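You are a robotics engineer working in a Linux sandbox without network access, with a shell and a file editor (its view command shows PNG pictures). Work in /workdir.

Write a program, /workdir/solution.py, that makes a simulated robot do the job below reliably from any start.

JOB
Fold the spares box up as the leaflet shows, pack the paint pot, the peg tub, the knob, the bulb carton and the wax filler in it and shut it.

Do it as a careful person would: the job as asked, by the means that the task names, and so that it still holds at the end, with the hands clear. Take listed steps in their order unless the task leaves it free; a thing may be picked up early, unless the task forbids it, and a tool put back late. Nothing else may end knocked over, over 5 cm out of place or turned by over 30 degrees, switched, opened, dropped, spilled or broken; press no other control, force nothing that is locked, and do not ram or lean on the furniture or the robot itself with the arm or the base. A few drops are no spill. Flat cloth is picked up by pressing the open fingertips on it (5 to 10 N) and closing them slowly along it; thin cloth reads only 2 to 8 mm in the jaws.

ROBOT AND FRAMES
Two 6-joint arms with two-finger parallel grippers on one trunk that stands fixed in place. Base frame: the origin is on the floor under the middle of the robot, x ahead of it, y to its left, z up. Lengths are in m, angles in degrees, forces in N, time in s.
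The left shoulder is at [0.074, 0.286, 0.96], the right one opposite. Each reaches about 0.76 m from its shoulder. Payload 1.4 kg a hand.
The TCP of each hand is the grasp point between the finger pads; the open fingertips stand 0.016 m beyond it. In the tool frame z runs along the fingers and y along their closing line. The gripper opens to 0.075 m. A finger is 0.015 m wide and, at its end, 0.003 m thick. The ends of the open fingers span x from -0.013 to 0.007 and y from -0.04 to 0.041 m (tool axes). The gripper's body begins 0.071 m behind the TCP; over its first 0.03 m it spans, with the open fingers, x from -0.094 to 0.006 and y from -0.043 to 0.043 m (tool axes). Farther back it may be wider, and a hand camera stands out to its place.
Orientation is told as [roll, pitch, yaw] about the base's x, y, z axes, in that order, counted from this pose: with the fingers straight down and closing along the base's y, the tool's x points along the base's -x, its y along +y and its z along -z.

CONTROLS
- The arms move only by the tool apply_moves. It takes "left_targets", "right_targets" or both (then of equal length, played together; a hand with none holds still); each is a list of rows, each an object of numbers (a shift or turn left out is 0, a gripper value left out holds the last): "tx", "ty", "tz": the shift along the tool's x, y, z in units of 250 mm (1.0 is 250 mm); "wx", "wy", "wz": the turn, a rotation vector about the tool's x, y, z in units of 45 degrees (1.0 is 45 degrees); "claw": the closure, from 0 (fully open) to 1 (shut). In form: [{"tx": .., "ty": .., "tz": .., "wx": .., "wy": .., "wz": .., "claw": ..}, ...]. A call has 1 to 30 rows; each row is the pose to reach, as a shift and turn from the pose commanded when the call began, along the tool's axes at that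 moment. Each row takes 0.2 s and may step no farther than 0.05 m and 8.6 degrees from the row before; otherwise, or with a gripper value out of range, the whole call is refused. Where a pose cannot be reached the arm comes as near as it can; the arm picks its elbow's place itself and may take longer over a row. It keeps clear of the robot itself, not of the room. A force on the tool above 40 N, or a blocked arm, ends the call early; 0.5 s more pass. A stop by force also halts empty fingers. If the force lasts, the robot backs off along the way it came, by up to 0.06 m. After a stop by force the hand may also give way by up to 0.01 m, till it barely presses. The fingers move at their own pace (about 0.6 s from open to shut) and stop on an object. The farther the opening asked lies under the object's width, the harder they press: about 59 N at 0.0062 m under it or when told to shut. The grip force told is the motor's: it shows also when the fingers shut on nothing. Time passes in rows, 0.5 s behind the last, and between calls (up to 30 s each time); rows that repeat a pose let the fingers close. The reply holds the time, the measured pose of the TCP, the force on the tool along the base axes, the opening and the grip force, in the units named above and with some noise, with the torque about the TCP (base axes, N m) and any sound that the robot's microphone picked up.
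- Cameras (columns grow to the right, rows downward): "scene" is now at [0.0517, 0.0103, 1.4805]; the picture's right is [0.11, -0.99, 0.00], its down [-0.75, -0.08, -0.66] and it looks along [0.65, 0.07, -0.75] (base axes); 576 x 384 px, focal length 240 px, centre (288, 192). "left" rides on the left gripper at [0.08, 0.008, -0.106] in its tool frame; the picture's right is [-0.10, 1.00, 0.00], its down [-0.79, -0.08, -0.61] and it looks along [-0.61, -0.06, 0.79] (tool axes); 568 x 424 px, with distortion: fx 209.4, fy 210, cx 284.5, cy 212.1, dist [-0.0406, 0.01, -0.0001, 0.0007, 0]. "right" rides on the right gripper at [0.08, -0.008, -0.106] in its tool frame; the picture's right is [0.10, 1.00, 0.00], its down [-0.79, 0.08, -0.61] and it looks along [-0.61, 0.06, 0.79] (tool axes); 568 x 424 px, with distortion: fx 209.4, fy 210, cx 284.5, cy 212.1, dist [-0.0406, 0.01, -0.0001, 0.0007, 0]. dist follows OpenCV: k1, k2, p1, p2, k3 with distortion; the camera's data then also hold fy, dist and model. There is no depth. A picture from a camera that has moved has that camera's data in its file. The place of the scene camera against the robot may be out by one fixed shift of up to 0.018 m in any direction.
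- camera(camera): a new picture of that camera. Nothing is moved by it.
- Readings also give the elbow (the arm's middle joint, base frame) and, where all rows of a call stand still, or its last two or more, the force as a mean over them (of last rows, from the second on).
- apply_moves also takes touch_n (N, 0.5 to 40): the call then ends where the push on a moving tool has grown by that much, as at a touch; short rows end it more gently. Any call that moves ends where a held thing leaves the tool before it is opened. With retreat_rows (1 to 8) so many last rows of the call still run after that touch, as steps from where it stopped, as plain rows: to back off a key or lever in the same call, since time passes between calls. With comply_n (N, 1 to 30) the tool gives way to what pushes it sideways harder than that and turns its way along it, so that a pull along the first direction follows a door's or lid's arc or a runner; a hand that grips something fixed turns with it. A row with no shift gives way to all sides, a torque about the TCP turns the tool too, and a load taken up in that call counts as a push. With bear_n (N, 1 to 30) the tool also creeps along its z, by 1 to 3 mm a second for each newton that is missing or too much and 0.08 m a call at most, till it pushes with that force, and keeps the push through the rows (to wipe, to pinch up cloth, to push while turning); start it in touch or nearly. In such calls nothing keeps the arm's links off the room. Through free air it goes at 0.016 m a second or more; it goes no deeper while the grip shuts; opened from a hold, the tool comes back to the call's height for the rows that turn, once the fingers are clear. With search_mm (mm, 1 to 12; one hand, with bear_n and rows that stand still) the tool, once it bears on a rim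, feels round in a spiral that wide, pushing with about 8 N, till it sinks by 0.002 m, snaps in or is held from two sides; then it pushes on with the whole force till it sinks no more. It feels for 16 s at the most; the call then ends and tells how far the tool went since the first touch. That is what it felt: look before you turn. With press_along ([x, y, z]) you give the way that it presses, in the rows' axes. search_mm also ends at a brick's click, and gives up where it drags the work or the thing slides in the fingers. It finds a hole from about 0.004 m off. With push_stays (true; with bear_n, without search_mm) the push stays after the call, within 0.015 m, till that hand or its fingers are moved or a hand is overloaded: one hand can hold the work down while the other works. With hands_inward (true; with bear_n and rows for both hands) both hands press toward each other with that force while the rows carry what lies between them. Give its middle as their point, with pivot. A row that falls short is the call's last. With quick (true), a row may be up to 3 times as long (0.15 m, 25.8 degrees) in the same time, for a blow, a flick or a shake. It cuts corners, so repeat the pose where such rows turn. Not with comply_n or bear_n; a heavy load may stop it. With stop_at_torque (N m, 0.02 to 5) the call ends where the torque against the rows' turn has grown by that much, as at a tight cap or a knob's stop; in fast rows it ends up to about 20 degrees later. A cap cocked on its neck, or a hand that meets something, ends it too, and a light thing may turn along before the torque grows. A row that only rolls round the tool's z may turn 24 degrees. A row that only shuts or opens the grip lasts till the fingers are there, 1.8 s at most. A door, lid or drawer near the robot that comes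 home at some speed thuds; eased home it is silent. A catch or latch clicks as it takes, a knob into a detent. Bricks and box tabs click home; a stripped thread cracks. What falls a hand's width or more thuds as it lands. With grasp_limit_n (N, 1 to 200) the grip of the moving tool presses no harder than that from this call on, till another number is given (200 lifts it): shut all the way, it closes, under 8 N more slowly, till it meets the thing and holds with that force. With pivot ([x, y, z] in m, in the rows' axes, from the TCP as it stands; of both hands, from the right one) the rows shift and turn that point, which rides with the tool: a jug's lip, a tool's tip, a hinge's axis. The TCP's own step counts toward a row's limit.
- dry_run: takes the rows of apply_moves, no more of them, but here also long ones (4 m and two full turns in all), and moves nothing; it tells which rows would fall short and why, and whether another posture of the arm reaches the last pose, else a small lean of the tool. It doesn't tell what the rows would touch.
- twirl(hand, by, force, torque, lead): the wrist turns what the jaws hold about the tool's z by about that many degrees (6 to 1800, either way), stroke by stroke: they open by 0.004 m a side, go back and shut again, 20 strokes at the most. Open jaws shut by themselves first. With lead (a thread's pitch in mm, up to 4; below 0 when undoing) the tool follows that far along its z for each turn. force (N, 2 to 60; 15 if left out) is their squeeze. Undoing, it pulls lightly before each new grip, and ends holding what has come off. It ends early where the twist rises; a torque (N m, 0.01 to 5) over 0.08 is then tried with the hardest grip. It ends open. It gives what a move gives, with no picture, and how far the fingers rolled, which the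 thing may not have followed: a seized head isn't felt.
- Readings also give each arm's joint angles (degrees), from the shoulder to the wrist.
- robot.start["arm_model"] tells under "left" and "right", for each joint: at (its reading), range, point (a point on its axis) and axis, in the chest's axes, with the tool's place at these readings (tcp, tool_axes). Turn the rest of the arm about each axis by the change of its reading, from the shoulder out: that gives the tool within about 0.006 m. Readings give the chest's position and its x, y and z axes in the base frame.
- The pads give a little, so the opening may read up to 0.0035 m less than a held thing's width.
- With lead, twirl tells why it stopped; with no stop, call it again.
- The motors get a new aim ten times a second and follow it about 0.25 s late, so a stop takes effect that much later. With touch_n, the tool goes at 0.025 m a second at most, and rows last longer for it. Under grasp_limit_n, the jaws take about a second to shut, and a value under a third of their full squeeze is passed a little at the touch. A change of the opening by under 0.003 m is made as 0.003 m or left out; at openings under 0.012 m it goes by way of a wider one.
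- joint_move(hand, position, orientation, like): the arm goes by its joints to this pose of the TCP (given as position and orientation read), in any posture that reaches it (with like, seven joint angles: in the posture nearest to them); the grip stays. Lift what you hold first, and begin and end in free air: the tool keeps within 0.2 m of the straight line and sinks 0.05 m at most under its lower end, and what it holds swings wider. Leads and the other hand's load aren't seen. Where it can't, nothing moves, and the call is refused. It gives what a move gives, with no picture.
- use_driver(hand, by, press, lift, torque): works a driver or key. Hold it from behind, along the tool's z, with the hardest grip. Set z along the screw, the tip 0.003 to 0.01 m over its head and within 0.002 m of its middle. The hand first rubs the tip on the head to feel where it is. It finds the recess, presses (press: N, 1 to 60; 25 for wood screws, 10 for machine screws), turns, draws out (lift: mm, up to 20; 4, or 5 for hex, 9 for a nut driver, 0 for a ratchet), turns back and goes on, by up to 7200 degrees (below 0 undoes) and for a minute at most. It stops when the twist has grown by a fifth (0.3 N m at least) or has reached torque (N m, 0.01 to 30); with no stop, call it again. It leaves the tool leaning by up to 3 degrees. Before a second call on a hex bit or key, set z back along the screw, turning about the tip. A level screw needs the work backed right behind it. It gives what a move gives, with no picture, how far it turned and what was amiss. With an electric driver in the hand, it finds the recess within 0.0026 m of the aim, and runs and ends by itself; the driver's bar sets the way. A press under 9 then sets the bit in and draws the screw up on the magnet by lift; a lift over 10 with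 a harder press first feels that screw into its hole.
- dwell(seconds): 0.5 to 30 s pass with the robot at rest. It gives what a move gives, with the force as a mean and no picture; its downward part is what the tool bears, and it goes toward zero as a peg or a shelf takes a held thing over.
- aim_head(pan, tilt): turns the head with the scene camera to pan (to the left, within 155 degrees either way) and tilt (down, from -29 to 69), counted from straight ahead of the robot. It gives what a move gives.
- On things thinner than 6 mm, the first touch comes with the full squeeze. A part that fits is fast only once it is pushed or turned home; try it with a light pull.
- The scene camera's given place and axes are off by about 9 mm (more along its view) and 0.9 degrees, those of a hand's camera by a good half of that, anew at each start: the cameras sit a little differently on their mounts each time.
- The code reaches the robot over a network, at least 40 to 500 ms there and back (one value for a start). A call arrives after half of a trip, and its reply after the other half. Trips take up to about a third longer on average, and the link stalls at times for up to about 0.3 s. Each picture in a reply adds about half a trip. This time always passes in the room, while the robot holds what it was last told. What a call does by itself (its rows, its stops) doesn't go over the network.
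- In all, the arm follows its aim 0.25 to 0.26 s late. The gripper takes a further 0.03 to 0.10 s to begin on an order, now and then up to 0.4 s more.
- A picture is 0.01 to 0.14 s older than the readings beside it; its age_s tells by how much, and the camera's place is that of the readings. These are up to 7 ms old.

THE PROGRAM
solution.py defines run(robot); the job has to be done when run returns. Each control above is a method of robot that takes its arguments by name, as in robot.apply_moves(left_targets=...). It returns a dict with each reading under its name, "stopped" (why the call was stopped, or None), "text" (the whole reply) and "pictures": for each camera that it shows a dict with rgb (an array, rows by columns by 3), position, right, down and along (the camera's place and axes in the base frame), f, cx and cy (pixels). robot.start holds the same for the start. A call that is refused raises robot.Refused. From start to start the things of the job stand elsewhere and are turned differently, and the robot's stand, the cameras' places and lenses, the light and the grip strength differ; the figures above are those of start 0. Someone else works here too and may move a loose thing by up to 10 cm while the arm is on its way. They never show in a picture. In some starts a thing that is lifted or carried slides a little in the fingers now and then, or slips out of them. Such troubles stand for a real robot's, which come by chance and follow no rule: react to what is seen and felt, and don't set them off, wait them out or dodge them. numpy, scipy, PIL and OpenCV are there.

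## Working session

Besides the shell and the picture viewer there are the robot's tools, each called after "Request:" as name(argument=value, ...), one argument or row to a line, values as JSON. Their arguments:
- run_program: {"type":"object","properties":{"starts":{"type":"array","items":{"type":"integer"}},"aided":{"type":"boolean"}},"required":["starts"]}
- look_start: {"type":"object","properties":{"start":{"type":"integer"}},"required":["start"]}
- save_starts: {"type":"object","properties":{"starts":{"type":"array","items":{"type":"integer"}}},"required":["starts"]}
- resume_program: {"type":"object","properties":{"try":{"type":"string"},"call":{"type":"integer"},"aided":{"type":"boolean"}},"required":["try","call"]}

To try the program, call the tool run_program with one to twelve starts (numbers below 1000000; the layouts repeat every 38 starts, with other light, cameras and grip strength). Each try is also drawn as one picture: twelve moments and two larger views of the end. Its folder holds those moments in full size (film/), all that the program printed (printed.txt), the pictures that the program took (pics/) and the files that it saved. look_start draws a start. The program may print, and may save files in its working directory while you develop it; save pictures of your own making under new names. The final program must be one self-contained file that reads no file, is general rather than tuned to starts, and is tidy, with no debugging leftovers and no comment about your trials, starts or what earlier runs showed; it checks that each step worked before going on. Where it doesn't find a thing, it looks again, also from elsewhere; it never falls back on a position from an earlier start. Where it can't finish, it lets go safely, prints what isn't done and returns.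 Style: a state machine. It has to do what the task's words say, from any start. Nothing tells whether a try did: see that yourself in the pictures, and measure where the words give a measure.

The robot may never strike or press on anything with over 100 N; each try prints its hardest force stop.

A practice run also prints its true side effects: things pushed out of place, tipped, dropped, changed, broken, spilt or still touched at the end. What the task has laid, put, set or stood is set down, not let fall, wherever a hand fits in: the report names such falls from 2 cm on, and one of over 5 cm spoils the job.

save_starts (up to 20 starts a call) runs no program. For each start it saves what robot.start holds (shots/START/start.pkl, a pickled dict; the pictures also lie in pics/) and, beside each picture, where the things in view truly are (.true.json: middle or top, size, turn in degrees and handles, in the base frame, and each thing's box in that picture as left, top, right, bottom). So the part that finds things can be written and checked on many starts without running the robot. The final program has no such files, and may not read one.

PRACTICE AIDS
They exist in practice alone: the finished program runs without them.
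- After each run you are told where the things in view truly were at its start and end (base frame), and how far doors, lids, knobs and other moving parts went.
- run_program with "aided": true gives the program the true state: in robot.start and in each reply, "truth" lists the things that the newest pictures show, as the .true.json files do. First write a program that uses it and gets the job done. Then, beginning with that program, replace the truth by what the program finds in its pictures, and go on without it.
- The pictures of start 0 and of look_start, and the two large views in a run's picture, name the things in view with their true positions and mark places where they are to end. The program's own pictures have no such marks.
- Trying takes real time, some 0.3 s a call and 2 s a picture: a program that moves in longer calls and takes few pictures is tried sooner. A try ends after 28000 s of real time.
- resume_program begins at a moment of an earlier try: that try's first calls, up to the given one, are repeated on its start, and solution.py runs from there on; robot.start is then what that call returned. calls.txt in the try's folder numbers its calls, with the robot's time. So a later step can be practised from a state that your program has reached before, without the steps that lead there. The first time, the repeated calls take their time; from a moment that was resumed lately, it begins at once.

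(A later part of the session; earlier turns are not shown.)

```bash
cd /workdir; cat src/3b_spares.py src/5b_packplan.py src/8_packer.py
```

```text
# ---------------------------------------------------------------------------------------------
# The spares
# ---------------------------------------------------------------------------------------------

SEEN_SHARE = 0.45  # so much of a spare's top has to show its colour
FAINT_SHARE = 0.15  # or so much, where it has just been seen: close by, glare pales it


class Spare:
    """A spare's shape, the grip that it stands, its place in the box and its colour.

    Its frame is the middle of its underside, with x along its length. Each border (a, b, c) of
    its colour asks for a * redness + b * warmth > c, both counted from those of the card.
    """

    def __init__(self, squeeze, slot, borders, rings=None, size=None):
        self.squeeze, self.slot, self.borders, self.round = squeeze, slot, borders, bool(rings)
        if rings:
            self.hull = np.array([(radius * cos, radius * sin, height) for radius, height in rings
                                  for cos, sin in map(cos_sin, range(0, 360, 30))])
        else:
            self.hull = size * grid((-0.5, 0, 0.5), (-0.5, 0.5), (0, 1))
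        self.length, self.width, self.height = np.ptp(self.hull, axis=0)
        self.gap = min(FULL_GAP, self.width + 0.038)

    def clearance(self, pose, middles, radii):
        """How far balls (..., balls, 3) are from the spare at this pose."""
        local = carry(inv(pose), middles)
        corner = self.round * self.width / 2
        beside = abs(local[..., :2]) - [self.length / 2 - corner, self.width / 2 - corner]
        beside = np.maximum(norm(np.maximum(beside, 0), axis=-1) - corner, 0)
        return (np.hypot(beside, np.maximum(local[..., 2] - self.height, 0)) - radii).min(-1)

    def coloured(self, picture):
        """For each pixel, from 0 to 1, whether it has the spare's colour."""
        red, warm = picture.redness - picture.colours[2], picture.warmth - picture.colours[0]
        inside = np.min([(a * red + b * warm - c) / np.hypot(a, b) for a, b, c in self.borders], 0)
        lit = np.clip((picture.light - picture.colours[1] + 1.8) / 0.6, 0.3, 1)
        return (np.clip(0.5 + inside / 0.04, 0, 1) * lit * ~picture.fingers).astype(np.float32)

    def evidence(self, picture, pose):
        """For each pixel: 1 if it has the spare's colour, -1 if one from round about the spare."""
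        own = self.coloured(picture)
        outward = np.sign(self.hull) * [1, 1, 0]
        inner, outer = (picture.silhouette(carry(pose, self.hull + grown * outward))
                        for grown in (0.012, 0.035))
        bins = tuple(np.int32(np.clip(image / 0.015 + 50, 0, 149))
                     for image in (picture.redness, picture.warmth))
        around = outer & ~inner & ~picture.fingers & (own < 0.2)
        counts = np.zeros((150, 150), np.float32)
        np.add.at(counts, (bins[0][around], bins[1][around]), 1 / max(around.sum(), 1))
        usual = np.clip(cv2.GaussianBlur(counts, (0, 0), 1.3)[bins] / 0.0015, 0, 1)
        return ((own + (1 - own) * (0.5 - 1.5 * usual)) * ~picture.fingers).astype(np.float32)

    def search(self, pictures, floors, weights):
        """The likeliest pose, given maps of what it may stand on and of where to expect it."""
        chart = 0
        for picture in pictures:
            pixels = picture.project(MAP_POINTS + (floors + 0.75 * self.height)[..., None] * Z)
            chart = chart + sample(self.coloured(picture), pixels) * picture.shows(pixels)
        chart = cv2.GaussianBlur(chart, (0, 0), 2) - 0.8 * cv2.GaussianBlur(chart, (0, 0), 7)
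        best = (chart * weights).argmax()
        return shift(*MAP_POINTS.reshape(-1, 3)[best, :2], floors.flat[best])

    def fit(self, pictures, pose, rise=0.0):
        """The pose that suits the pictures, up to `rise` above or below this one, and how much
        of the spare's top has its colour there. The top counts twice: labels are lower down."""
        def totals(images):
            return [np.cumsum(image, 1, dtype=np.float32) for image in images]

        def pose_at(place):
            return raised(placed(*place[:3]), pose[2, 3] + rise * np.tanh(place[3]))

        def shares(row_sums, place, hull):
            points = carry(pose_at(place), hull)
            return np.array([picture.sum_over(sums, points)
                             for picture, sums in zip(pictures, row_sums)]) / areas

        def misfit(place):
            both = shares(evidence, place, self.hull) + shares(evidence, place, top)
            return 0.03 * place[3] ** 2 - np.average(both, weights=np.sqrt(areas))

        top = np.maximum(self.hull, [-1, -1, 0.65 * self.height])
        whole = totals(np.ones(picture.light.shape) for picture in pictures)
        place, areas = np.r_[place_of(pose), 0.0], 1.0
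        areas = np.maximum(shares(whole, place, top), 1)
        for _ in range(2):
            evidence = totals(self.evidence(picture, pose_at(place)) for picture in pictures)
            start = min((place + [0, 0, yaw, 0] for yaw in range(0, 180, 15)), key=misfit)
            simplex = start + np.vstack([np.zeros(4), np.diag([0.005, 0.005, 10, 0.3])])
            place = minimize(misfit, start, method='Nelder-Mead',
                             options=dict(initial_simplex=simplex, xatol=0.3, fatol=3e-4)).x
        own = totals(self.coloured(picture) for picture in pictures)
        return pose_at(place), shares(own, place, top).max()

    def hold(self, pitch, lean):
        """A hand's pose on the spare, its open fingertips just clear of what that stands on."""
        pose = leaning(LEFT, lean, pitch) @ shift(0.003, 0, 0.01)
        corners = grid((0.007, -0.01), (self.gap / 2, -self.gap / 2), [0])
        return raised(pose, 0.2 * self.height + 0.001 - carry(pose, corners)[:, 2].min())


SPARES = {
    'paint pot': Spare(25, (0.043, 0.055), [(0, -1, 0.38), (-1, 0, 0.2)],
                       rings=[(0.018, 0), (0.018, 0.036)]),
    'peg tub': Spare(20, (0.015, -0.006), [(1, 1, 0.15), (1, -0.2, 0.03), (-0.6, 1, -0.08)],
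                     rings=[(0.021, 0), (0.021, 0.027)]),
    'knob': Spare(25, (0.048, -0.06), [(-2.75, 1, 0.15), (1, 0.4, -0.22)],
                  rings=[(0.008, 0), (0.015, 0.017), (0.015, 0.022), (0.008, 0.028)]),
    'bulb carton': Spare(10, (-0.016, 0.055), [(-1, -0.2, 0.25), (0.3, 1, -0.36)],
                         size=(0.052, 0.034, 0.032)),
    'wax filler': Spare(12, (-0.011, -0.06), [(1, -1, 0.27), (1, 0, 0.0)],
                        size=(0.068, 0.022, 0.02))}


# ---------------------------------------------------------------------------------------------
# Planning the packing
# ---------------------------------------------------------------------------------------------

HOLDS = list(itertools.product((10, 0, 20, -15, 30, 38, 45, 52), (0, 10, -10)))  # pitch and lean
HEADINGS = np.arange(-180, 180, 15.0)
OVER_WALL = 0.075  # how high a spare's underside is carried
INSIDE = np.array([[-0.048, -0.088], [0.066, 0.088]])  # what the lid's flap and wings leave free
Transfer = collections.namedtuple('Transfer', 'worth room side heading hold goal')


def reach_into_box(do, side, pitch, heading):
    """What packing asks of the box's place: a hand gets to each spare's slot."""
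    for spare in SPARES.values():
        pose = shift(*spare.slot) @ turn(Z, heading * spare.round) @ spare.hold(pitch, 0)
        do.move(side, [raised(pose, OVER_WALL), pose])


def free_slots(name, taken):
    """Free poses for a spare in the box frame, the nearest to its slot first, and their costs."""
    spare = SPARES[name]
    offsets = grid(span(-0.1, 0.1, 0.005), span(-0.16, 0.16, 0.01), (0, 90))
    costs = abs(offsets) @ [0.1, 0.1, 5e-5 + spare.round]
    poses = raised(placed(*(offsets + [*spare.slot, 0]).T), CARD)
    hull = carry(poses, spare.hull)
    free = ((hull[..., :2] > INSIDE[0]) & (hull[..., :2] < INSIDE[1])).all((-1, -2)) & (costs < 1)
    for other, pose in taken.items():
        free[free] = SPARES[other].clearance(pose, hull[free], 0) > 0.006
    order = np.flatnonzero(free)[costs[free].argsort()]
    return poses[order], costs[order]


class PackPlan:
    """How one spare gets from where it stands into the box, or else to a handier spot."""

    def __init__(self, planner, box, packed, name):
        self.planner, self.box, self.packed = planner, box, packed
        self.name, self.spare = name, SPARES[name]
        self.start = planner.room.spares[name]
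        self.room = copy.copy(planner.room)
        self.room.spares = self.room.spares | {other: box.pose @ packed[other] for other in packed}
        del self.room.spares[name]
        self.holds = np.array([self.spare.hold(*hold) for hold in HOLDS])
        self.hold_costs = abs(np.array(HOLDS) - [10, 0]) @ [1e-4, 4e-4]

    def hand_room(self, side, poses, gap):
        """The room of a hand that comes down to each pose; fingers need less than the rest."""
        room = self.planner.arms[side].reach(np.stack([poses, raised(poses, OVER_WALL)]))[1].min(0)
        alive, hand = room > 0, hand_balls(gap)
        middles, radii = carry(poses[alive], hand[:, :3]), hand[:, 3]
        fingers = np.arange(len(hand)) < 2 * len(FINGER_BALLS)
        middles[..., fingers, 2] = np.maximum(middles[..., fingers, 2], 0.018) + 0.004
        body = self.planner.arm_room(side, poses[alive], parked_pose(-side), HAND_BALLS)
        off_table = (middles[..., 2] - radii)[..., ~fingers].min(-1)
        radii = radii - 0.008 * fingers
        room[alive] = np.min([room[alive], body, off_table, self.box.clearance(middles, radii),
                              self.room.clearance(middles, radii)], 0)
        return np.minimum(room, AMPLE - 0.008)

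    def slots(self):
        """Poses in the box that leave room for the spares to come, and their costs."""
        def leaves_room(pose):
            taken = self.packed | {self.name: pose}
            for name in sorted(SPARES.keys() - taken.keys(), key=lambda name: -SPARES[name].length):
                poses = free_slots(name, taken)[0]
                if not len(poses):
                    return False
                taken[name] = poses[0]
            return True

        poses, costs = free_slots(self.name, self.packed)
        some = [k for k in range(len(poses)) if k < 3 or k % (1 + len(poses) // 14) == 0]
        some = [k for k in some if leaves_room(poses[k])] or some
        return self.box.pose @ poses[some], costs[some]

    def spots(self, side):
        """Free poses on the table from which this arm can pack, and their costs."""
        points = MAP_POINTS[54:130:6, ::6].reshape(-1, 3)
        free = Room.read(np.minimum(self.room.on_table - 0.02, self.room.to_board), points)
        for things in (self.room, self.box):
            free = np.minimum(free, things.clearance(points[:, None] + 0.03 * Z, np.zeros(1)) * 1.6)
        far = norm(points - self.planner.arms[side].foot * [1, 1, 0], axis=1)
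        carried = norm(points - self.start[:3, 3], axis=1)
        costs = 0.15 * np.maximum(abs(far - 0.37) - 0.05, 0) + 0.01 * carried
        costs[(free < 0.047) | (self.box.clearance(points[:, None], np.zeros(1)) < 0.06)] = 1
        order = costs.argsort()[:16:2]
        return shift(*points[order].T), costs[order]

    def best(self, side, goals, costs, headings):
        """The best transfer by this arm to one of these poses, turned by one of these headings."""
        def ease(poses):
            return 0.01 * self.planner.arms[side].reach(poses @ self.holds[0])[1][:, None]

        starts = self.start @ turn(Z, HEADINGS)
        askew = abs(wrap(HEADINGS, 180)) * (not self.spare.round)
        picks = self.hand_room(side, starts[:, None] @ self.holds, self.spare.gap)
        pick_worth = picks - np.where(askew > 46, 1, 2e-4 * askew)[:, None] + ease(starts)
        holds = np.argsort(self.hold_costs - pick_worth.max(0))[:8]
        goals = (goals[:, None] @ turn(Z, headings)).reshape(-1, 4, 4)
        lays = self.hand_room(side, goals[:, None] @ self.holds[holds], self.spare.width + 0.012)
        lay_worth = lays - np.repeat(costs, len(headings))[:, None] + ease(goals)
        plans = []
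        for column, hold in enumerate(holds):
            pick, lay = pick_worth[:, hold].argmax(), lay_worth[:, column].argmax()
            room = min(picks[pick, hold], lays[lay, column])
            worth = pick_worth[pick, hold] + lay_worth[lay, column] + room - self.hold_costs[hold]
            plans.append(Transfer(worth, room, side, HEADINGS[pick], self.holds[hold], goals[lay]))
        return max(plans, key=lambda plan: plan.worth)

    def into_box(self, side):
        slots = self.slots()
        if not len(slots[0]):
            raise Setback('there is no room left in the box')
        return self.best(side, *slots, HEADINGS if self.spare.round else np.array([0.0, 180.0]))

    def nearer(self, side, packer):
        return self.best(side, *self.spots(packer), HEADINGS)


def next_transfer(planner, box, packed, packer, tries):
    """The spare to move next and how: straight into the box if any can go there with ease."""
    def rank(name):
        away = planner.room.spares[name][:2, 3] - planner.arms[packer].foot[:2]
        return tries[name] // 2, norm(away)

    names = sorted(planner.room.spares, key=rank)
    plans, options = {name: PackPlan(planner, box, packed, name) for name in names}, []
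    for direct in (True, False):
        for name, side in itertools.product(names, (packer, -packer)):
            transfer = plans[name].into_box(side) if direct else plans[name].nearer(side, packer)
            if direct or norm((transfer.goal - plans[name].start)[:2, 3]) > 0.08:
                options.append((name, transfer))
                if transfer.room > ENOUGH and transfer.worth > 2.5 * ENOUGH:
                    return options[-1]
    return max(options, key=lambda option: option[1].worth)


class Packer:
    """Keeps track of the spares, and moves them."""

    def __init__(self, do):
        self.do, self.rig, self.room = do, do.rig, do.planner.room
        self.packed = {}  # their poses in the box frame
        self.last_known = dict.fromkeys(SPARES, MAP_POINTS[self.room.board].mean(0))

    def where(self, name):
        if name in self.packed:
            return self.do.box.pose @ self.packed[name]
        return self.room.spares[name]

    def missing(self):
        return [name for name in SPARES if name not in self.packed | self.room.spares]

    def forget(self, name, last_known):
        self.packed.pop(name, None)
        self.room.spares.pop(name, None)
        self.last_known[name] = last_known

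    def note(self, name, pose):
        self.forget(name, pose[:3, 3])
        if in_box(self.do.box, pose[None, :3, 3])[0]:
            self.packed[name] = inv(self.do.box.pose) @ pose
        else:
            self.room.spares[name] = pose

    def find(self, name, pictures, within=2.0, rise=0.0, least=SEEN_SHARE):
        """Look for a spare, first of all where it was. Tells whether it was seen."""
        spare, room = SPARES[name], self.room
        last = self.where(name)[:3, 3] if name in self.packed else self.last_known[name]
        away = norm((MAP_POINTS - last)[..., :2], axis=-1)
        likely = (room.on_table > 0) & (room.to_tall > 0.02) | (room.to_board < 0.02)
        likely &= (away < within) & (MAP_POINTS[..., 0] > BEAM_FRONT)
        weights = likely / (1 + (away / 0.15) ** 2)
        floors = np.where(in_box(self.do.box, MAP_POINTS), CARD, room.board * BOARD_HEIGHT)
        pose, share = spare.fit(pictures, spare.search(pictures, floors, weights), rise)
        if share > least:
            self.note(name, pose)
        return share > least

    def take_stock(self, pictures):
        """See where each spare is now. One counts as packed only while it is seen in the box."""
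        for name in SPARES:
            seen = any(self.find(name, [picture], 0.14) for picture in pictures)
            if name in self.packed and not seen:
                self.forget(name, self.where(name)[:3, 3])

    def search_views(self):
        """Hands and their poses from which to see the table, the nearest to the missing first."""
        views = []
        for (side, arm), bearing in itertools.product(self.rig.arms.items(), range(-20, 61, 20)):
            for out, pitch in ((0.33, 0), (0.5, 30)):
                ahead = shift(arm.foot[0] + out, arm.foot[1], 0.2) @ leaning(side, pitch=pitch)
                view = turn(Z, -side * bearing, arm.foot) @ ahead
                if self.do.planner.arm_room(side, view, parked_pose(-side)) > ENOUGH:
                    views.append((side, view))
        last = self.last_known[self.missing()[0]]
        return sorted(views, key=lambda view: norm(view[1][:3, 3] - last))

    def look_closely(self, name, side, grasp):
        """See a spare from beside and from above the grasp. Tells whether it was seen."""
        above = raised(backed(grasp, 0.02), 0.065)
        aside = raised(above, 0.03) @ shift(y=np.array([0.09, -0.09, 0.05, -0.05]))
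        room = self.do.planner.arm_room(side, aside, parked_pose(-side))
        balls = hand_balls(FULL_GAP)
        room = np.minimum(room, self.do.box.clearance(carry(aside, balls[:, :3]), balls[:, 3]))
        pictures = []
        for view in (aside[np.minimum(room, ENOUGH).argmax()], above):
            self.do.travel(side, view, FULL_GAP)
            pictures.append(self.rig.picture(side))
        planned = self.where(name)
        seen = self.find(name, pictures[1:], 0.14)
        if seen and norm((self.where(name) - planned)[:2, 3]) > 0.04:
            return True
        return self.find(name, pictures, 0.03 if seen else 0.012, 0.018, FAINT_SHARE)

    def holds(self, side, spare):
        return 0.55 * spare.width < self.rig.gap(side) < spare.width + 0.006

    def set_down(self, side, spare, pose):
        """Lower a spare till it stands, let go and rise."""
        rig = self.rig
        rig.move(side, [raised(pose, 0.015)], step=0.012)
        for depth in span(0, 0.028, 0.004):
            rig.move(side, [raised(pose, -depth)], step=0.005)
            height = rig.pose(side)[2, 3] - pose[2, 3]
            if height > 0.005 - depth:
                break
        rig.move(side, [raised(pose, height - 0.002)])
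        rig.jaws(side, rig.gap(side) + 0.014, spare.squeeze)
        rig.move(side, [raised(pose, OVER_WALL)], step=0.015)

    def transfer(self, name, plan):
        """Move a spare as planned, unless a close look shows that it stands otherwise."""
        rig, spare, side, planned = self.rig, SPARES[name], plan.side, self.where(name)
        if not self.look_closely(name, side, planned @ turn(Z, plan.heading) @ plan.hold):
            self.forget(name, planned[:3, 3])
            return
        seen = self.where(name)
        turned = wrap(place_of(seen)[2] - place_of(planned)[2], 180) * (not spare.round)
        if norm((seen - planned)[:2, 3]) > 0.025 or abs(turned) > 20:
            return
        heading = place_of(planned)[2] + turned + plan.heading
        grasp = shift(*seen[:3, 3]) @ turn(Z, heading) @ plan.hold
        lifted = raised(grasp, OVER_WALL - seen[2, 3])
        rig.move(side, [raised(grasp, 0.045)], spare.gap)
        rig.move(side, [grasp, grasp], step=0.01)
        rig.jaws(side, 0.0, spare.squeeze)
        if not self.holds(side, spare):
            raise Setback(f'the jaws missed the {name}')
        goal, box = plan.goal, self.do.box
        load = np.c_[carry(inv(plan.hold), spare.hull[::2]), np.zeros(len(spare.hull[::2]))]
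        self.forget(name, seen[:3, 3])
        try:
            rig.move(side, [lifted], step=0.012)
            self.do.travel(side, raised(goal @ plan.hold, OVER_WALL), load=load)
            if in_box(box, goal[None, :3, 3])[0]:
                self.do.look(side)
                goal = self.do.box.pose @ inv(box.pose) @ goal
            self.set_down(side, spare, goal @ plan.hold)
            self.note(name, goal)
        except Setback:
            self.forget(name, rig.pose(side)[:3, 3])
            rig.wait(1)
            if self.holds(side, spare) and rig.grip_force(side) > 3:
                here = rig.pose(side)
                rig.move(side, [raised(here, max(0, lifted[2, 3] - here[2, 3]))])
                self.do.travel(side, lifted, load=load)
                self.set_down(side, spare, grasp)
                self.note(name, seen)
            raise
```

```bash
cd /workdir; cat src/9_job.py
```

```text
# ---------------------------------------------------------------------------------------------
# The job as a state machine: each state is a method that returns the next one
# ---------------------------------------------------------------------------------------------

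# A task: a crease and the angles of it at which the task is due, its moves, and the styles in
# which these can be made, the best first.
Task = collections.namedtuple('Task', 'crease due step styles')
STANDS = 35  # from this angle on, the jaws get round a flap without a scoop


def side_task(side):
    return Task(f'{SIDE_NAME[side]} side', (-90, STANDS), partial(fold_side, side=side),
                dict(pitch=(20, 30, 8, 38, -5), along=(0, -0.04, 0.04),
                     helper_pitch=(15, 30, 0, 40), helper_along=(0, 0.035, -0.045)))


def ear_task(side, end, due=(-90, 60)):
    return Task(f'{SIDE_NAME[side]} {end} ear', due, partial(fold_ear, side=side, end=end),
                dict(pitch=(0, 10, -10, 20, -20), helper_pitch=(20,)))


def lid_flap_task(name):
    return Task(name, (-90, STANDS), partial(fold_lid_flap, name=name),
                dict(pitch=(30, 38, 20), share=(1, 0),
                     holder=(('front', 0), ('front', 20), ('side', 5), ('side', -10))))


def further_task(name, least):
    return Task(name, (STANDS, least), partial(fold_further, name=name),
                dict(side=(LEFT, RIGHT), pitch=(30, 20, 38, 10)))


# The leaflet's steps in their order; the tasks within one step are free.
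LEAFLET = [
    {f'{name} further': further_task(name, 62) for name in SIDES},
    {f'{name} side': side_task(side) for side, name in SIDE_NAME.items()},
    {f'{name} {end} ear': ear_task(side, end)
     for side, name in SIDE_NAME.items() for end in ('front', 'back')},
    {'front wall': Task('front wall', (-90, 18), raise_front_wall,
                        dict(side=(LEFT, RIGHT), slide=(0.09, 0.05, 0.12), pitch=(-15,)))},
    {'inner wall': Task('inner wall', None, roll_front_wall,
                        dict(side=(RIGHT, LEFT), lean=(10, 0, 20), helper_pitch=(0, -15, 15)))},
    {name: lid_flap_task(name) for name in ('lid flap', 'left lid wing', 'right lid wing')},
    {f'{name} further': further_task(name, least)
     for name, least in (('lid flap', 55), ('left lid wing', 78), ('right lid wing', 78))},
    {f'{name} back ear further': ear_task(side, 'back', (60, 74))
     for side, name in SIDE_NAME.items()},
    {'back wall': Task('back wall', (-90, 29), raise_back_wall,
                       dict(side=(LEFT, RIGHT), pitch=(20, 30), lean=(0, 20), along=(0.04,)))},
    {'packing': Task(None, None, reach_into_box,
                     dict(side=(RIGHT, LEFT), pitch=(10, 25), heading=(0, 45)))},
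    {'shutting': Task('lid', (-90, 160), shut_lid,
                      dict(side=(LEFT, RIGHT), pitch=(25, 35, 15), lean=(10, 20, 0)))},
    {'pressing': Task('lid', (160, 174), press_lid,
                      dict(side=(LEFT, RIGHT), pitch=(0, 8, 20), lean=(10, 25)))}]
TASKS = {name: task for step in LEAFLET for name, task in step.items()}
LAST_STEPS = LEAFLET[-4:]  # all that can still be done once the lid has left the table
MOST_TRIES, MOST_SETBACKS = 9, 40


class Job:
    def __init__(self, robot):
        self.rig = Rig(robot)
        self.room = self.planner = self.do = self.packer = None
        self.due = self.task = self.style = self.just_folded = None
        self.tries, self.made = collections.Counter(), set()

    def run(self, state):
        while state:
            try:
                state = state()
            except Setback as setback:
                print(f'Setback: {setback}.')
                self.tries['setbacks'] += 1
                state = self.recover if self.tries['setbacks'] < MOST_SETBACKS else self.give_up

    def survey(self):
        """Clear the view, and find the blank, the table's edges and what else stands there."""
        rig = self.rig
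        for side, arm in rig.arms.items():
            x, y, _ = rig.pose(side)[:3, 3]
            bearing = np.degrees(np.arctan2(y - arm.foot[1], 0.25))
            lifted = shift(max(x, 0.3), y, 0.3) @ turn(Z, bearing) @ leaning(side, pitch=30)
            rig.swing(side, [arm.joints_for(lifted), arm.joints_for(parked_pose(side))], FULL_GAP)
        rig.aim_head(HEAD_PANS[self.tries['setbacks'] % len(HEAD_PANS)])
        rig.scene_error, rig.colours = np.eye(4), {}
        picture = rig.picture()
        blank, poses, _ = fit_box(search_blank(picture), [picture],
                                  np.r_[0.02, 0.02, 4, FIXED_CREASES], [(0.012, 0.015)],
                                  (0.02, 0.02, 0.01, 0.006, 0.003, 0.003))
        found, expected = agreement(blank, [picture], poses).sum(1)
        if found < max(60, 0.7 * expected):
            raise Setback('the flat blank is not to be seen')
        rig.scene_error, picture.pose = inv(picture.pose) @ poses[0], poses[0]
        rig.colours[None] = picture.card_colours(blank)
        self.room = Room(picture, blank)
        self.planner = Planner(rig, self.room)
        self.do = Performer(rig, self.planner, blank)
        self.packer = Packer(self.do)
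        for name in SPARES:
            self.packer.find(name, [picture], 0.2)
        return self.calibrate

    def calibrate(self):
        """Let each hand see the blank from all sides, to learn where the hands truly are."""
        rig, blank, sightings, fingertips = self.rig, self.do.box, [], {}
        for side in rig.arms:
            pictures = []
            for pose in self.planner.calibration_views(side, blank):
                self.do.travel(side, pose, FULL_GAP)
                pictures.append(rig.picture(side))
                sighting = sight_blank(pictures[-1], blank)
                if sighting:
                    sightings.append((side, pictures[-1], *sighting))
                    if sum(seen[0] == side for seen in sightings) == 1:
                        calibrate(rig, sightings, fingertips)
            self.do.leave(side)
            colours = [picture.colours for by, picture, *_ in sightings if by == side]
            if len(colours) < 5:
                raise Setback('the blank was not seen often enough')
            fingertips[side], rig.colours[side] = fingertip_pixels(pictures), np.median(colours, 0)
        picture = rig.picture()
        found, expected = agreement(blank, [picture], [picture.pose]).sum(1)
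        if found < 0.7 * expected:
            raise Setback('the blank was moved')
        calibrate(rig, sightings, fingertips)
        self.due = []
        return self.inspect

    def inspect(self):
        """See how far the job has got, and take up the first step that is not done."""
        pictures = self.do.inspect(self.just_folded)
        self.just_folded = None
        if self.do.box.raised_lid() < 75:
            self.packer.take_stock(pictures)
        late = any(self.tries[name] for name in ('back wall', *SPARES))
        for step in LAST_STEPS if late and self.do.box.raised_lid() > 25 else LEAFLET:
            self.due = [name for name in step if self.is_due(name)]
            if self.due:
                return self.position
        print('Done: the box is folded, packed and shut.')
        return None

    def is_due(self, name):
        box, task = self.do.box, TASKS[name]
        if name == 'packing':
            return len(self.packer.packed) < len(SPARES)
        if name == 'inner wall':
            return not box.is_locked(name)
        if name == 'pressing' and name not in self.made:  # the last millimetres do not show
            return box.raised_lid() >= task.due[0]
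        if name.endswith('front ear') and box.raised_front() > 25:
            return False
        angle = box.raised_lid() if task.crease == 'lid' else box.angles[task.crease]
        begun = any(CREASED <= box.angles[side] < STANDS for side in SIDES)
        if begun and task.crease in SIDES and angle < CREASED:  # the other side comes first
            return False
        return task.due[0] <= angle < task.due[1]

    def best_task(self, plan):
        """Of the tasks that are due, the first with ample room, or else the one with the most."""
        plans = []
        for name in self.due:
            plans.append((*plan(TASKS[name].step, TASKS[name].styles, self.do.box), name))
            if plans[-1][0] > AMPLE - 0.008:
                break
        return max(plans, key=lambda plan: plan[0])

    def position(self):
        """Slide the box to where both arms can do one of the tasks that are due."""
        room, _, self.style, self.task = self.best_task(
            partial(self.planner.choose, places=place_of(self.do.box.pose)[None]))
        if room < ENOUGH:
            slides = Slides(self.planner, self.do.box)
            best, place, _, task = self.best_task(partial(self.planner.best_place, slides=slides))
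            count = self.tries[task, 'slide']
            worthwhile = 0.002 + 0.0005 * count if room < SCANT < best else 0.004 + 0.002 * count
            if best - room > worthwhile and count < 2 * MOST_TRIES:
                self.tries[task, 'slide'] += 1
                self.do.slide(slides.path(place))
                return self.inspect
        if self.style is None:
            return self.give_up
        return self.pack if self.task == 'packing' else self.fold

    def fold(self):
        """Make one fold; the next look at the box tells whether it has held."""
        self.tries[self.task] += 1
        if self.tries[self.task] > MOST_TRIES:
            return self.give_up
        self.just_folded = TASKS[self.task].crease
        self.planner.tried[TASKS[self.task].step, *self.style.values()] += 1
        TASKS[self.task].step(self.do, **self.style)
        self.made.add(self.task)
        return self.inspect

    def pack(self):
        """Move one spare into the box, or nearer to it."""
        if self.packer.missing():
            return self.seek
        name, plan = next_transfer(self.planner, self.do.box, self.packer.packed,
                                   self.style['side'], self.tries)
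        self.tries[name] += 1
        if self.tries[name] > 2 * MOST_TRIES:
            return self.give_up
        self.packer.transfer(name, plan)
        return self.inspect

    def seek(self):
        """Look all over the table for what is missing: with the head, then with each hand."""
        def all_found(picture):
            return all([self.packer.find(name, [picture]) for name in self.packer.missing()])

        self.tries['seeking'] += 1
        rig = self.rig
        for side, view in self.packer.search_views():
            self.do.travel(side, view, FULL_GAP)
            found = all_found(rig.picture(side))
            self.do.leave(side)
            if found:
                break
        else:
            for pan in HEAD_PANS[::-1]:
                rig.aim_head(pan)
                all_found(rig.picture())
        if self.tries['seeking'] > 2 * MOST_TRIES or self.packer.missing():
            return self.give_up
        return self.pack

    def recover(self):
        """Let go of everything and draw back."""
        if self.due is None:
            return self.survey
        if self.task == 'inner wall' and self.do.heard('click'):
            self.do.expect(TRAY)
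        self.do.withdraw()
        return self.inspect

    def give_up(self):
        """Let go of everything, and tell what is left to do."""
        if self.due is None:
            print('Not done: anything, as the blank was not found.')
            return None
        self.do.withdraw()
        print('Not done:', ', '.join(name for name in TASKS if self.is_due(name)))
        return None


def run(robot):
    job = Job(robot)
    job.run(job.survey)
```

```bash
cd /workdir; dev/lg 104_start183 | tail -90
```

```text
 look #277 (0.417 0.107 4.5)  
 inspect #296 (0.415 0.105 4.0) RS=75 
  choose 1 back room 28 (0.419 0.089 16) 0 20
 look #299 (0.415 0.105 3.8)  
 inspect #312 (0.423 0.090 16.4) LS=73 
== left back ear #312 t=653 (0.423 0.090 16.4) 0 20
 look #315 (0.424 0.089 16.6)  
 look #320 (0.424 0.090 16.3)  
 inspect #339 (0.422 0.092 16.4) LBE=83 
  choose -1 back room 28 (0.419 0.089 -16) 0 20
 look #342 (0.422 0.092 16.3)  
 inspect #355 (0.423 0.088 -14.9)  
== right back ear #355 t=749 (0.423 0.088 -14.9) 10 20
 look #358 (0.422 0.088 -15.2)  
 look #363 (0.422 0.087 -14.8)  
 inspect #382 (0.423 0.088 -14.8) RBE=83 
== front wall #382 t=810 (0.423 0.088 -14.8) -1 0.09 -15
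 look #385 (0.424 0.087 -14.6)  
 inspect #400 (0.420 0.091 -14.4)  
== inner wall #400 t=859 (0.420 0.091 -14.4) 1 10 0
 look #403 (0.419 0.093 -14.6)  
  #449 apply_moves  heard: click, click
 inspect #460 (0.419 0.089 -14.5)  
== right lid wing #460 t=962 (0.419 0.089 -14.5) 38 0 ('front', 0)
 look #464 (0.420 0.090 -14.4)  
 look #468 (0.418 0.090 -14.2)  
 inspect #490 (0.428 0.092 -14.4)  
  choose lid flap room 28 (0.345 0.031 56) 30 1 ('front', 0)
 look #493 (0.430 0.095 -14.5)  
 inspect #506 (0.348 0.033 54.5)  
== lid flap #506 t=1064 (0.348 0.033 54.5) 38 1 ('front', 0)
 look #510 (0.347 0.033 54.6)  
 look #514 (0.347 0.034 54.3) LBE=84 
 inspect #536 (0.349 0.035 54.1) LBE=80 
  choose left lid wing room 28 (0.345 0.146 40) 30 1 ('front', 0)
 look #539 (0.349 0.032 54.2) LBE=76 RBE=78 RW=56 
 inspect #552 (0.344 0.145 40.3) LBE=79 RBE=84 
== left lid wing #552 t=1160 (0.344 0.145 40.3) 30 1 ('front', 0)
 look #556 (0.346 0.144 40.5)  
 look #560 (0.348 0.141 40.7)  
 inspect #582 (0.349 0.153 40.6)  
  choose right lid wing room 28 (0.326 0.223 40) 1 30
 look #585 (0.352 0.151 40.7)  
 inspect #598 (0.328 0.217 40.3) RBE=78 
== right lid wing further #598 t=1263 (0.328 0.217 40.3) 1 38
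 look #601 (0.329 0.212 40.5) RBE=83 RW=55 
 inspect #615 (0.331 0.217 40.9) RBE=78 
  choose room 28 (0.345 0.184 32) 1 20 0 0.04
 look #618 (0.334 0.214 40.9)  
 inspect #631 (0.343 0.186 33.0)  
== back wall #631 t=1343 (0.343 0.186 33.0) 1 20 0 0.04
 look #635 (0.345 0.185 32.9)  
 look #639 (0.343 0.186 33.3)  
 inspect #665 (0.351 0.186 31.3) BW=36 LBE=85 
  choose room 28 (0.382 0.184 32) 1 10 0
 look #668 (0.353 0.183 31.5) BW=40 LW=92 RW=98 
 inspect #681 (0.378 0.184 32.2) BW=37 LW=88 RW=89 
== pack #681 t=1445
  wax filler L room 20 worth 58 head -180 tilt 38 0 (0.342 -0.207 73.7) -> (-0.011 -0.060 -0.0)
 look #692 (0.380 0.183 32.5)  
 inspect #705 (0.378 0.184 32.2)  
== pack #705 t=1493
  knob L room 19 worth 46 head -90 tilt 45 0 (0.448 -0.212 32.9) -> (0.023 -0.010 -0.0)
 look #716 (0.380 0.183 32.4)  
 inspect #728 (0.378 0.183 32.2)  
== pack #728 t=1537
  bulb carton R room 20 worth 57 head 0 tilt 38 0 (0.399 -0.284 82.2) -> (-0.016 0.055 -0.0)
 look #739 (0.381 0.181 32.3)  
 inspect #752 (0.378 0.183 32.0)  
== pack #752 t=1583
  paint pot R room 20 worth 47 head 0 tilt 30 0 (0.536 -0.233 4.7) -> (-0.007 -0.005 15.0)
 look #763 (0.381 0.181 32.5) RW=86 
 inspect #777 (0.379 0.183 32.0)  
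== pack #777 t=1627
  peg tub R room 20 worth 58 head 0 tilt 20 0 (0.493 -0.310 -2.0) -> (-0.185 -0.147 13.0)
 inspect #799 (0.379 0.183 32.1)  
  choose room 28 (0.457 0.127 32) 1 25 20
 look #802 (0.379 0.181 32.3)  
 inspect #815 (0.455 0.134 31.9)  
== shutting #815 t=1705 (0.455 0.134 31.9) 1 25 20
 look #819 (0.456 0.133 32.1) LBE=85 LW=92 
 look #823 (0.457 0.128 32.2)  
 look #850 (0.462 0.128 31.1) TK=63 LW=95 
 look #868 (0.467 0.117 28.6) TK=59 
 inspect #902 (0.476 0.121 30.2) LID=90 
== pressing #902 t=1842 (0.476 0.121 30.2) 1 0 10
 look #905 (0.478 0.121 30.4)  
 inspect #921 (0.476 0.122 30.4)  
Done: the box is folded, packed and shut.
END #921 t=1894 cpu=122
```

```bash
cd /workdir; cat dev/patch.py | head -220; ls runs/104_start183 | head -30
```

```text
# ======================= DEV PATCH =======================
import builtins, pickle, time, base64, zlib, traceback
_LOG=open('log.txt','w')
def print(*a): builtins.print(*a,file=_LOG); _LOG.flush()
SHORT={'left side':'LS','right side':'RS','left front ear':'LFE','right front ear':'RFE','left back ear':'LBE','right back ear':'RBE','front wall':'FW','wall top':'WT','inner wall':'IW','back wall':'BW','lid':'LID','lid flap':'TK','left lid wing':'LW','right lid wing':'RW'}
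class D: pics=0; n=0; truth={}; G=None; looks=[]; job=None; last={}; t=0
class Proxy:
    def __init__(s,r): s._r=r; s.start=r.start; s.Refused=r.Refused
    def __getattr__(s,k):
        f=getattr(s._r,k)
        def g(**kw):
            D.n+=1; r=f(**kw); D.t=r.get('t',D.t)
            if k=='camera':
                for t in r.get('truth') or []: D.truth[t['name']]=dict(t,call=D.n)
                D.pics+=1; open('piclist.txt','a').write('%d %s\n'%(D.n,kw['camera']))
            else:
                x=[l for l in r['text'].split('\n') if l.strip() and not l.startswith(('left_','right_','chest','head','t:','left joints','right joints','stopped in','stops so far'))]
                if r.get('stopped') or x: print('  #%d'%D.n,k,r.get('stopped') or '',' / '.join(x)[:260])
            return r
        return g
def true_box(since):
    T={k:v for k,v in D.truth.items() if v['call']>since}
    if 'spares box' not in T: return None,{},0
    b=T['spares box']; A=[(0,0)]; B=[b['centre'][:2]]
    for n,p in (('left side',(0,.1065)),('right side',(0,-.1065)),('front wall',(-.0766,0)),('back wall',(.0766,0))):
        if 'spares box '+n in T: A.append(p); B.append(T['spares box '+n]['pivot'][:2])
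    A,B=np.array(A),np.array(B); yaw=b['yaw']+90
    if len(A)>2 and b['tilt']<3:
        a,c=A-A.mean(0),B-B.mean(0); yaw=np.degrees(np.arctan2((a[:,0]*c[:,1]-a[:,1]*c[:,0]).sum(),(a*c).sum()))
    P=placed(0,0,yaw); P[:2,3]=B.mean(0)-P[:2,:2]@A.mean(0)
    return (P if D.G is None else D.G@P),{k[11:]:v['now'] for k,v in T.items() if 'now' in v},b['tilt']
def fp(p): return '(%.3f %.3f %.1f)'%tuple(place_of(p))
def snap(tag='',always=True):
    n=D.n; D.job.rig.robot.camera(camera='scene'); P,A,tilt=true_box(n)
    ch={k:v for k,v in A.items() if abs(v-D.last.get(k,0))>2}; D.last.update(ch)
    mv=P is not None and distance_between(place_of(P),D.last.get('P',np.zeros(3)))>.004
    if mv: D.last['P']=place_of(P)
    if always or ch or mv: print('  #%d'%D.n,tag,fp(P) if mv else '','tilt %d'%tilt if tilt else '',' '.join('%s=%.0f'%(SHORT[k],v) for k,v in ch.items()))
_pic=Rig.picture
def picture(self,side=None):
    p=_pic(self,side); p.call=D.n; p.index=D.pics-1; p.side=side; return p
Rig.picture=picture
def watch(name):
    f=getattr(Performer,name)
    def g(self,*a,**k):
        before=self.box; n=D.n; pics=[]; op=self.rig.picture; err=None; t0=time.process_time()
        self.rig.picture=lambda side=None:(pics.append(op(side)),pics[-1])[1]
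        try: out=f(self,*a,**k)
        except Setback as e: err=e; out=None
        finally: del self.rig.picture
        if not pics:
            if err: raise err
            return out
        P,A,tilt=true_box(pics[0].call-1)
        D.looks.append(dict(kind=name,args=a,before=(before.pose,before.angles),after=(self.box.pose,self.box.angles),truth=(P,A,tilt),hands={s:(self.rig.pose(s),self.rig.gap(s),self.rig.joints(s)) for s in (1,-1)},
            pics=[dict(call=p.call,index=p.index,side=p.side,pose=p.pose,colours=p.colours,f=p.focal[0],fy=p.focal[1],cx=p.centre[0],cy=p.centre[1],dist=p.distortion) for p in pics]))
        pickle.dump(D.looks,open('looks.pkl','wb'))
        if P is None: print(' %s #%d'%(name,D.n),fp(self.box.pose),' '.join('%s=%.0f'%(SHORT[k],v) for k,v in self.box.angles.items() if k!='floor' and abs(v-before.angles[k])>3),err or '')
        else:
            d=(place_of(self.box.pose)-place_of(P))*[1e3,1e3,1]
            if name=='inspect' or err or abs(d).max()>3 or any(abs(self.box.angles[k]-v)>5 for k,v in A.items()): print(' %s #%d'%(name,D.n),fp(P),'err %.0f %.0f %.1f'%tuple(d),'tilt %d'%tilt if tilt else '',' '.join('%s=%.0f%s'%(SHORT[k],v,'(%+.0f)'%(self.box.angles[k]-v) if abs(self.box.angles[k]-v)>3 else '') for k,v in A.items() if abs(v-D.last.get(k,0))>2 or abs(self.box.angles[k]-v)>5),err or '')
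            D.last.update(A); D.last['P']=place_of(P)
            if OPT.get('truth'):
                self.box=Box(P if OPT['truth']>1 or err or abs(d).max()>6 else self.box.pose,before.angles|A); err=None
        if err: raise err
        return out
    setattr(Performer,name,g)
watch('look'); watch('inspect')
def trace(name):
    f=getattr(Performer,name)
    def g(self,side,*a,**k):
        try: return f(self,side,*a,**k)
        finally:
            if OPT.get('snap') and (OPT['snap']==1 or any(w==D.job.task or w in D.job.task for w in OPT['snap'].split(','))):
                r=self.rig; e=(inv(self.box.pose)@r.pose(side))[:3,3]-(inv(self.box.pose)@r.aim(side))[:3,3]; fr=traceback.extract_stack()[-2]
                snap('%s %s:%d %s lag%s g%.0f F%s'%(name,fr.name[:10],fr.lineno%100,'LR'[side<0],np.int32(np.round(e*1e3)),r.gap(side)*1e3,np.int32(r.reading[r.arms[side].name+'_contact_force'])),norm(e)>.008 and name=='move' or name in('grip','jaws') and .004<r.gap(side)<.02)
    setattr(Performer,name,g)
for _n in ('move','grip','push','jaws'): trace(_n)
_send=Rig.send; D.moves=[]
def send(self,paths,gap=None,**k):
    out=_send(self,paths,gap,**k)
    for side in paths: n=self.arms[side].name; D.moves.append((D.n,side,self.commanded[side],self.read_pose(side),self.reading[n+'_contact_force'],self.reading[n+'_ft_torque']))
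    return out
Rig.send=send
def save_state(job,state):
    r=job.rig; S=dict(state=state,n=D.n,G=D.G,rig={k:v for k,v in r.__dict__.items() if k not in('robot','reading','arms','picture')},arms={s:a.__dict__ for s,a in r.arms.items()},room=job.room.__dict__,box=(job.do.box.pose,job.do.box.angles),
        job={k:v for k,v in job.__dict__.items() if k not in('rig','room','planner','do','packer')},packed=job.packer.packed,last=job.packer.last_known)
    open('state_%03d.pkl'%D.n,'wb').write(zlib.compress(pickle.dumps(S)))
def stage(name):
    f=getattr(Job,name)
    def g(self):
        if name in('position','inspect','fold') or name.startswith(('pack','shut','pick')): save_state(self,name)
        if name in ('fold',): print('== %s #%d t=%.0f'%(self.task,D.n,D.t),fp(self.do.box.pose),*(self.style or {}).values())
        elif name not in('inspect','position'): print('== %s #%d t=%.0f'%(name,D.n,D.t))
        if name=='position' and OPT.get('until') in self.due: return None
        if name=='fold' and OPT.get('once') and D.last.get('folded'): return None
        if name=='fold': D.last['folded']=1
        out=f(self)
        if name=='fold' and OPT.get('once'): self.do.inspect(); return None
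        if name=='survey':
            P=true_box(0)[0]
            if P is not None: D.G=None; D.G=self.do.box.pose@inv(true_box(0)[0]); print('gauge',fp(D.G))
        return out
    g.__name__=name; setattr(Job,name,g)
for _n in [k for k,v in vars(Job).items() if callable(v) and v.__code__.co_argcount==1]: stage(_n)
_find=Packer.find
def find(self,name,pictures,*a):
    ok=_find(self,name,pictures,*a); t=D.truth.get(name); hand=pictures[0].side
    if t and t['call']>=pictures[0].call and ok and D.G is not None:
        c=carry(D.G,np.array([t['centre']])-[0,0,.74+SPARES[name].height/2])[0]; P=self.where(name); d=(P[:3,3]-c)*1e3
        y=wrap(place_of(P)[2]-t['yaw']-place_of(D.G)[2],180)*(not SPARES[name].round)
        if len(pictures)>1 or norm(d)>18: print('  find',name,len(pictures),hand,'err %.0f %.0f %.0f, %.0f'%(*d,y),'tilt %d'%t['tilt'] if t['tilt'] else '')
    elif not ok and (hand or t and t['call']>=pictures[0].call): print('  not seen',name,len(pictures),hand,'#%d'%D.n)
    return ok
Packer.find=find
_tr=Packer.transfer
def transfer(self,name,plan):
    v=plan.hold[:3,2]; print('  %s %s room %.0f worth %.0f head %d tilt %.0f %.0f'%(name,'LR'[plan.side<0],plan.room*1e3,plan.worth*1e3,plan.heading,*np.degrees(np.arcsin(v[:2]))),fp(self.where(name)),'->',fp(inv(self.do.box.pose)@plan.goal)); return _tr(self,name,plan)
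Packer.transfer=transfer
_ch=Planner.best_place
def best_place(self,step,styles,box,slides):
    r=_ch(self,step,styles,box,slides)
    print('  choose',*getattr(step,'keywords',{}).values(),'room %.0f'%(r[0]*1e3),'(%.3f %.3f %.0f)'%tuple(r[1]),*(r[2] or {}).values())
    return r
Planner.best_place=best_place
MOST_SETBACKS=OPT.get('setbacks',MOST_SETBACKS)
def run(robot):
    try:
        if STATE:
            S=pickle.loads(zlib.decompress(base64.b64decode(STATE))); job=D.job=Job.__new__(Job); r=job.rig=Rig.__new__(Rig); r.robot=Proxy(robot); r.sounds=''; r.asked_gaps={1:.075,-1:.075}; r.__dict__.update(S['rig']); r.arms={s:Arm(s) for s in (1,-1)}
            for s in r.arms: r.arms[s].__dict__.update(S['arms'][s])
            D.G=S['G']; D.n=S['n']; r.wait(.5); job.room=Room.__new__(Room); job.room.__dict__=dict(tall=S['room']['to_tall']<0)|S['room']; job.planner=Planner(r,job.room); job.do=Performer(r,job.planner,Box(*S['box'])); job.made=set(); job.__dict__.update(S['job']); job.tries['setbacks']=0
            job.packer=Packer(job.do); job.packer.packed=S.get('packed',{}); job.packer.last_known=S['last']
            if not isinstance(job.room.spares,dict): job.room.spares={n:shift(*c[:2],.012) for n,c in zip(SPARES,job.room.spares)}
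            if 'experiment' in globals(): save_state(job,S['state']); return experiment(job,job.do,r)
            job.run(getattr(job,OPT.get('state',S['state'])))
        else:
            job=D.job=Job(Proxy(robot)); job.run(job.survey)
    except Exception: print(traceback.format_exc()[-1500:])
    finally: pickle.dump(D.moves,open('moves.pkl','wb')); print('END #%d t=%.0f cpu=%.0f'%(D.n,D.t,time.process_time()))
calls.txt
film
film.png
log.txt
looks.pkl
moves.pkl
piclist.txt
pics
printed.txt
solution.py
state_040.pkl
state_047.pkl
state_065.pkl
state_072.pkl
state_089.pkl
state_096.pkl
state_124.pkl
state_131.pkl
state_176.pkl
state_183.pkl
state_201.pkl
state_208.pkl
state_235.pkl
state_242.pkl
state_262.pkl
state_269.pkl
state_289.pkl
state_296.pkl
state_305.pkl
state_312.pkl
```

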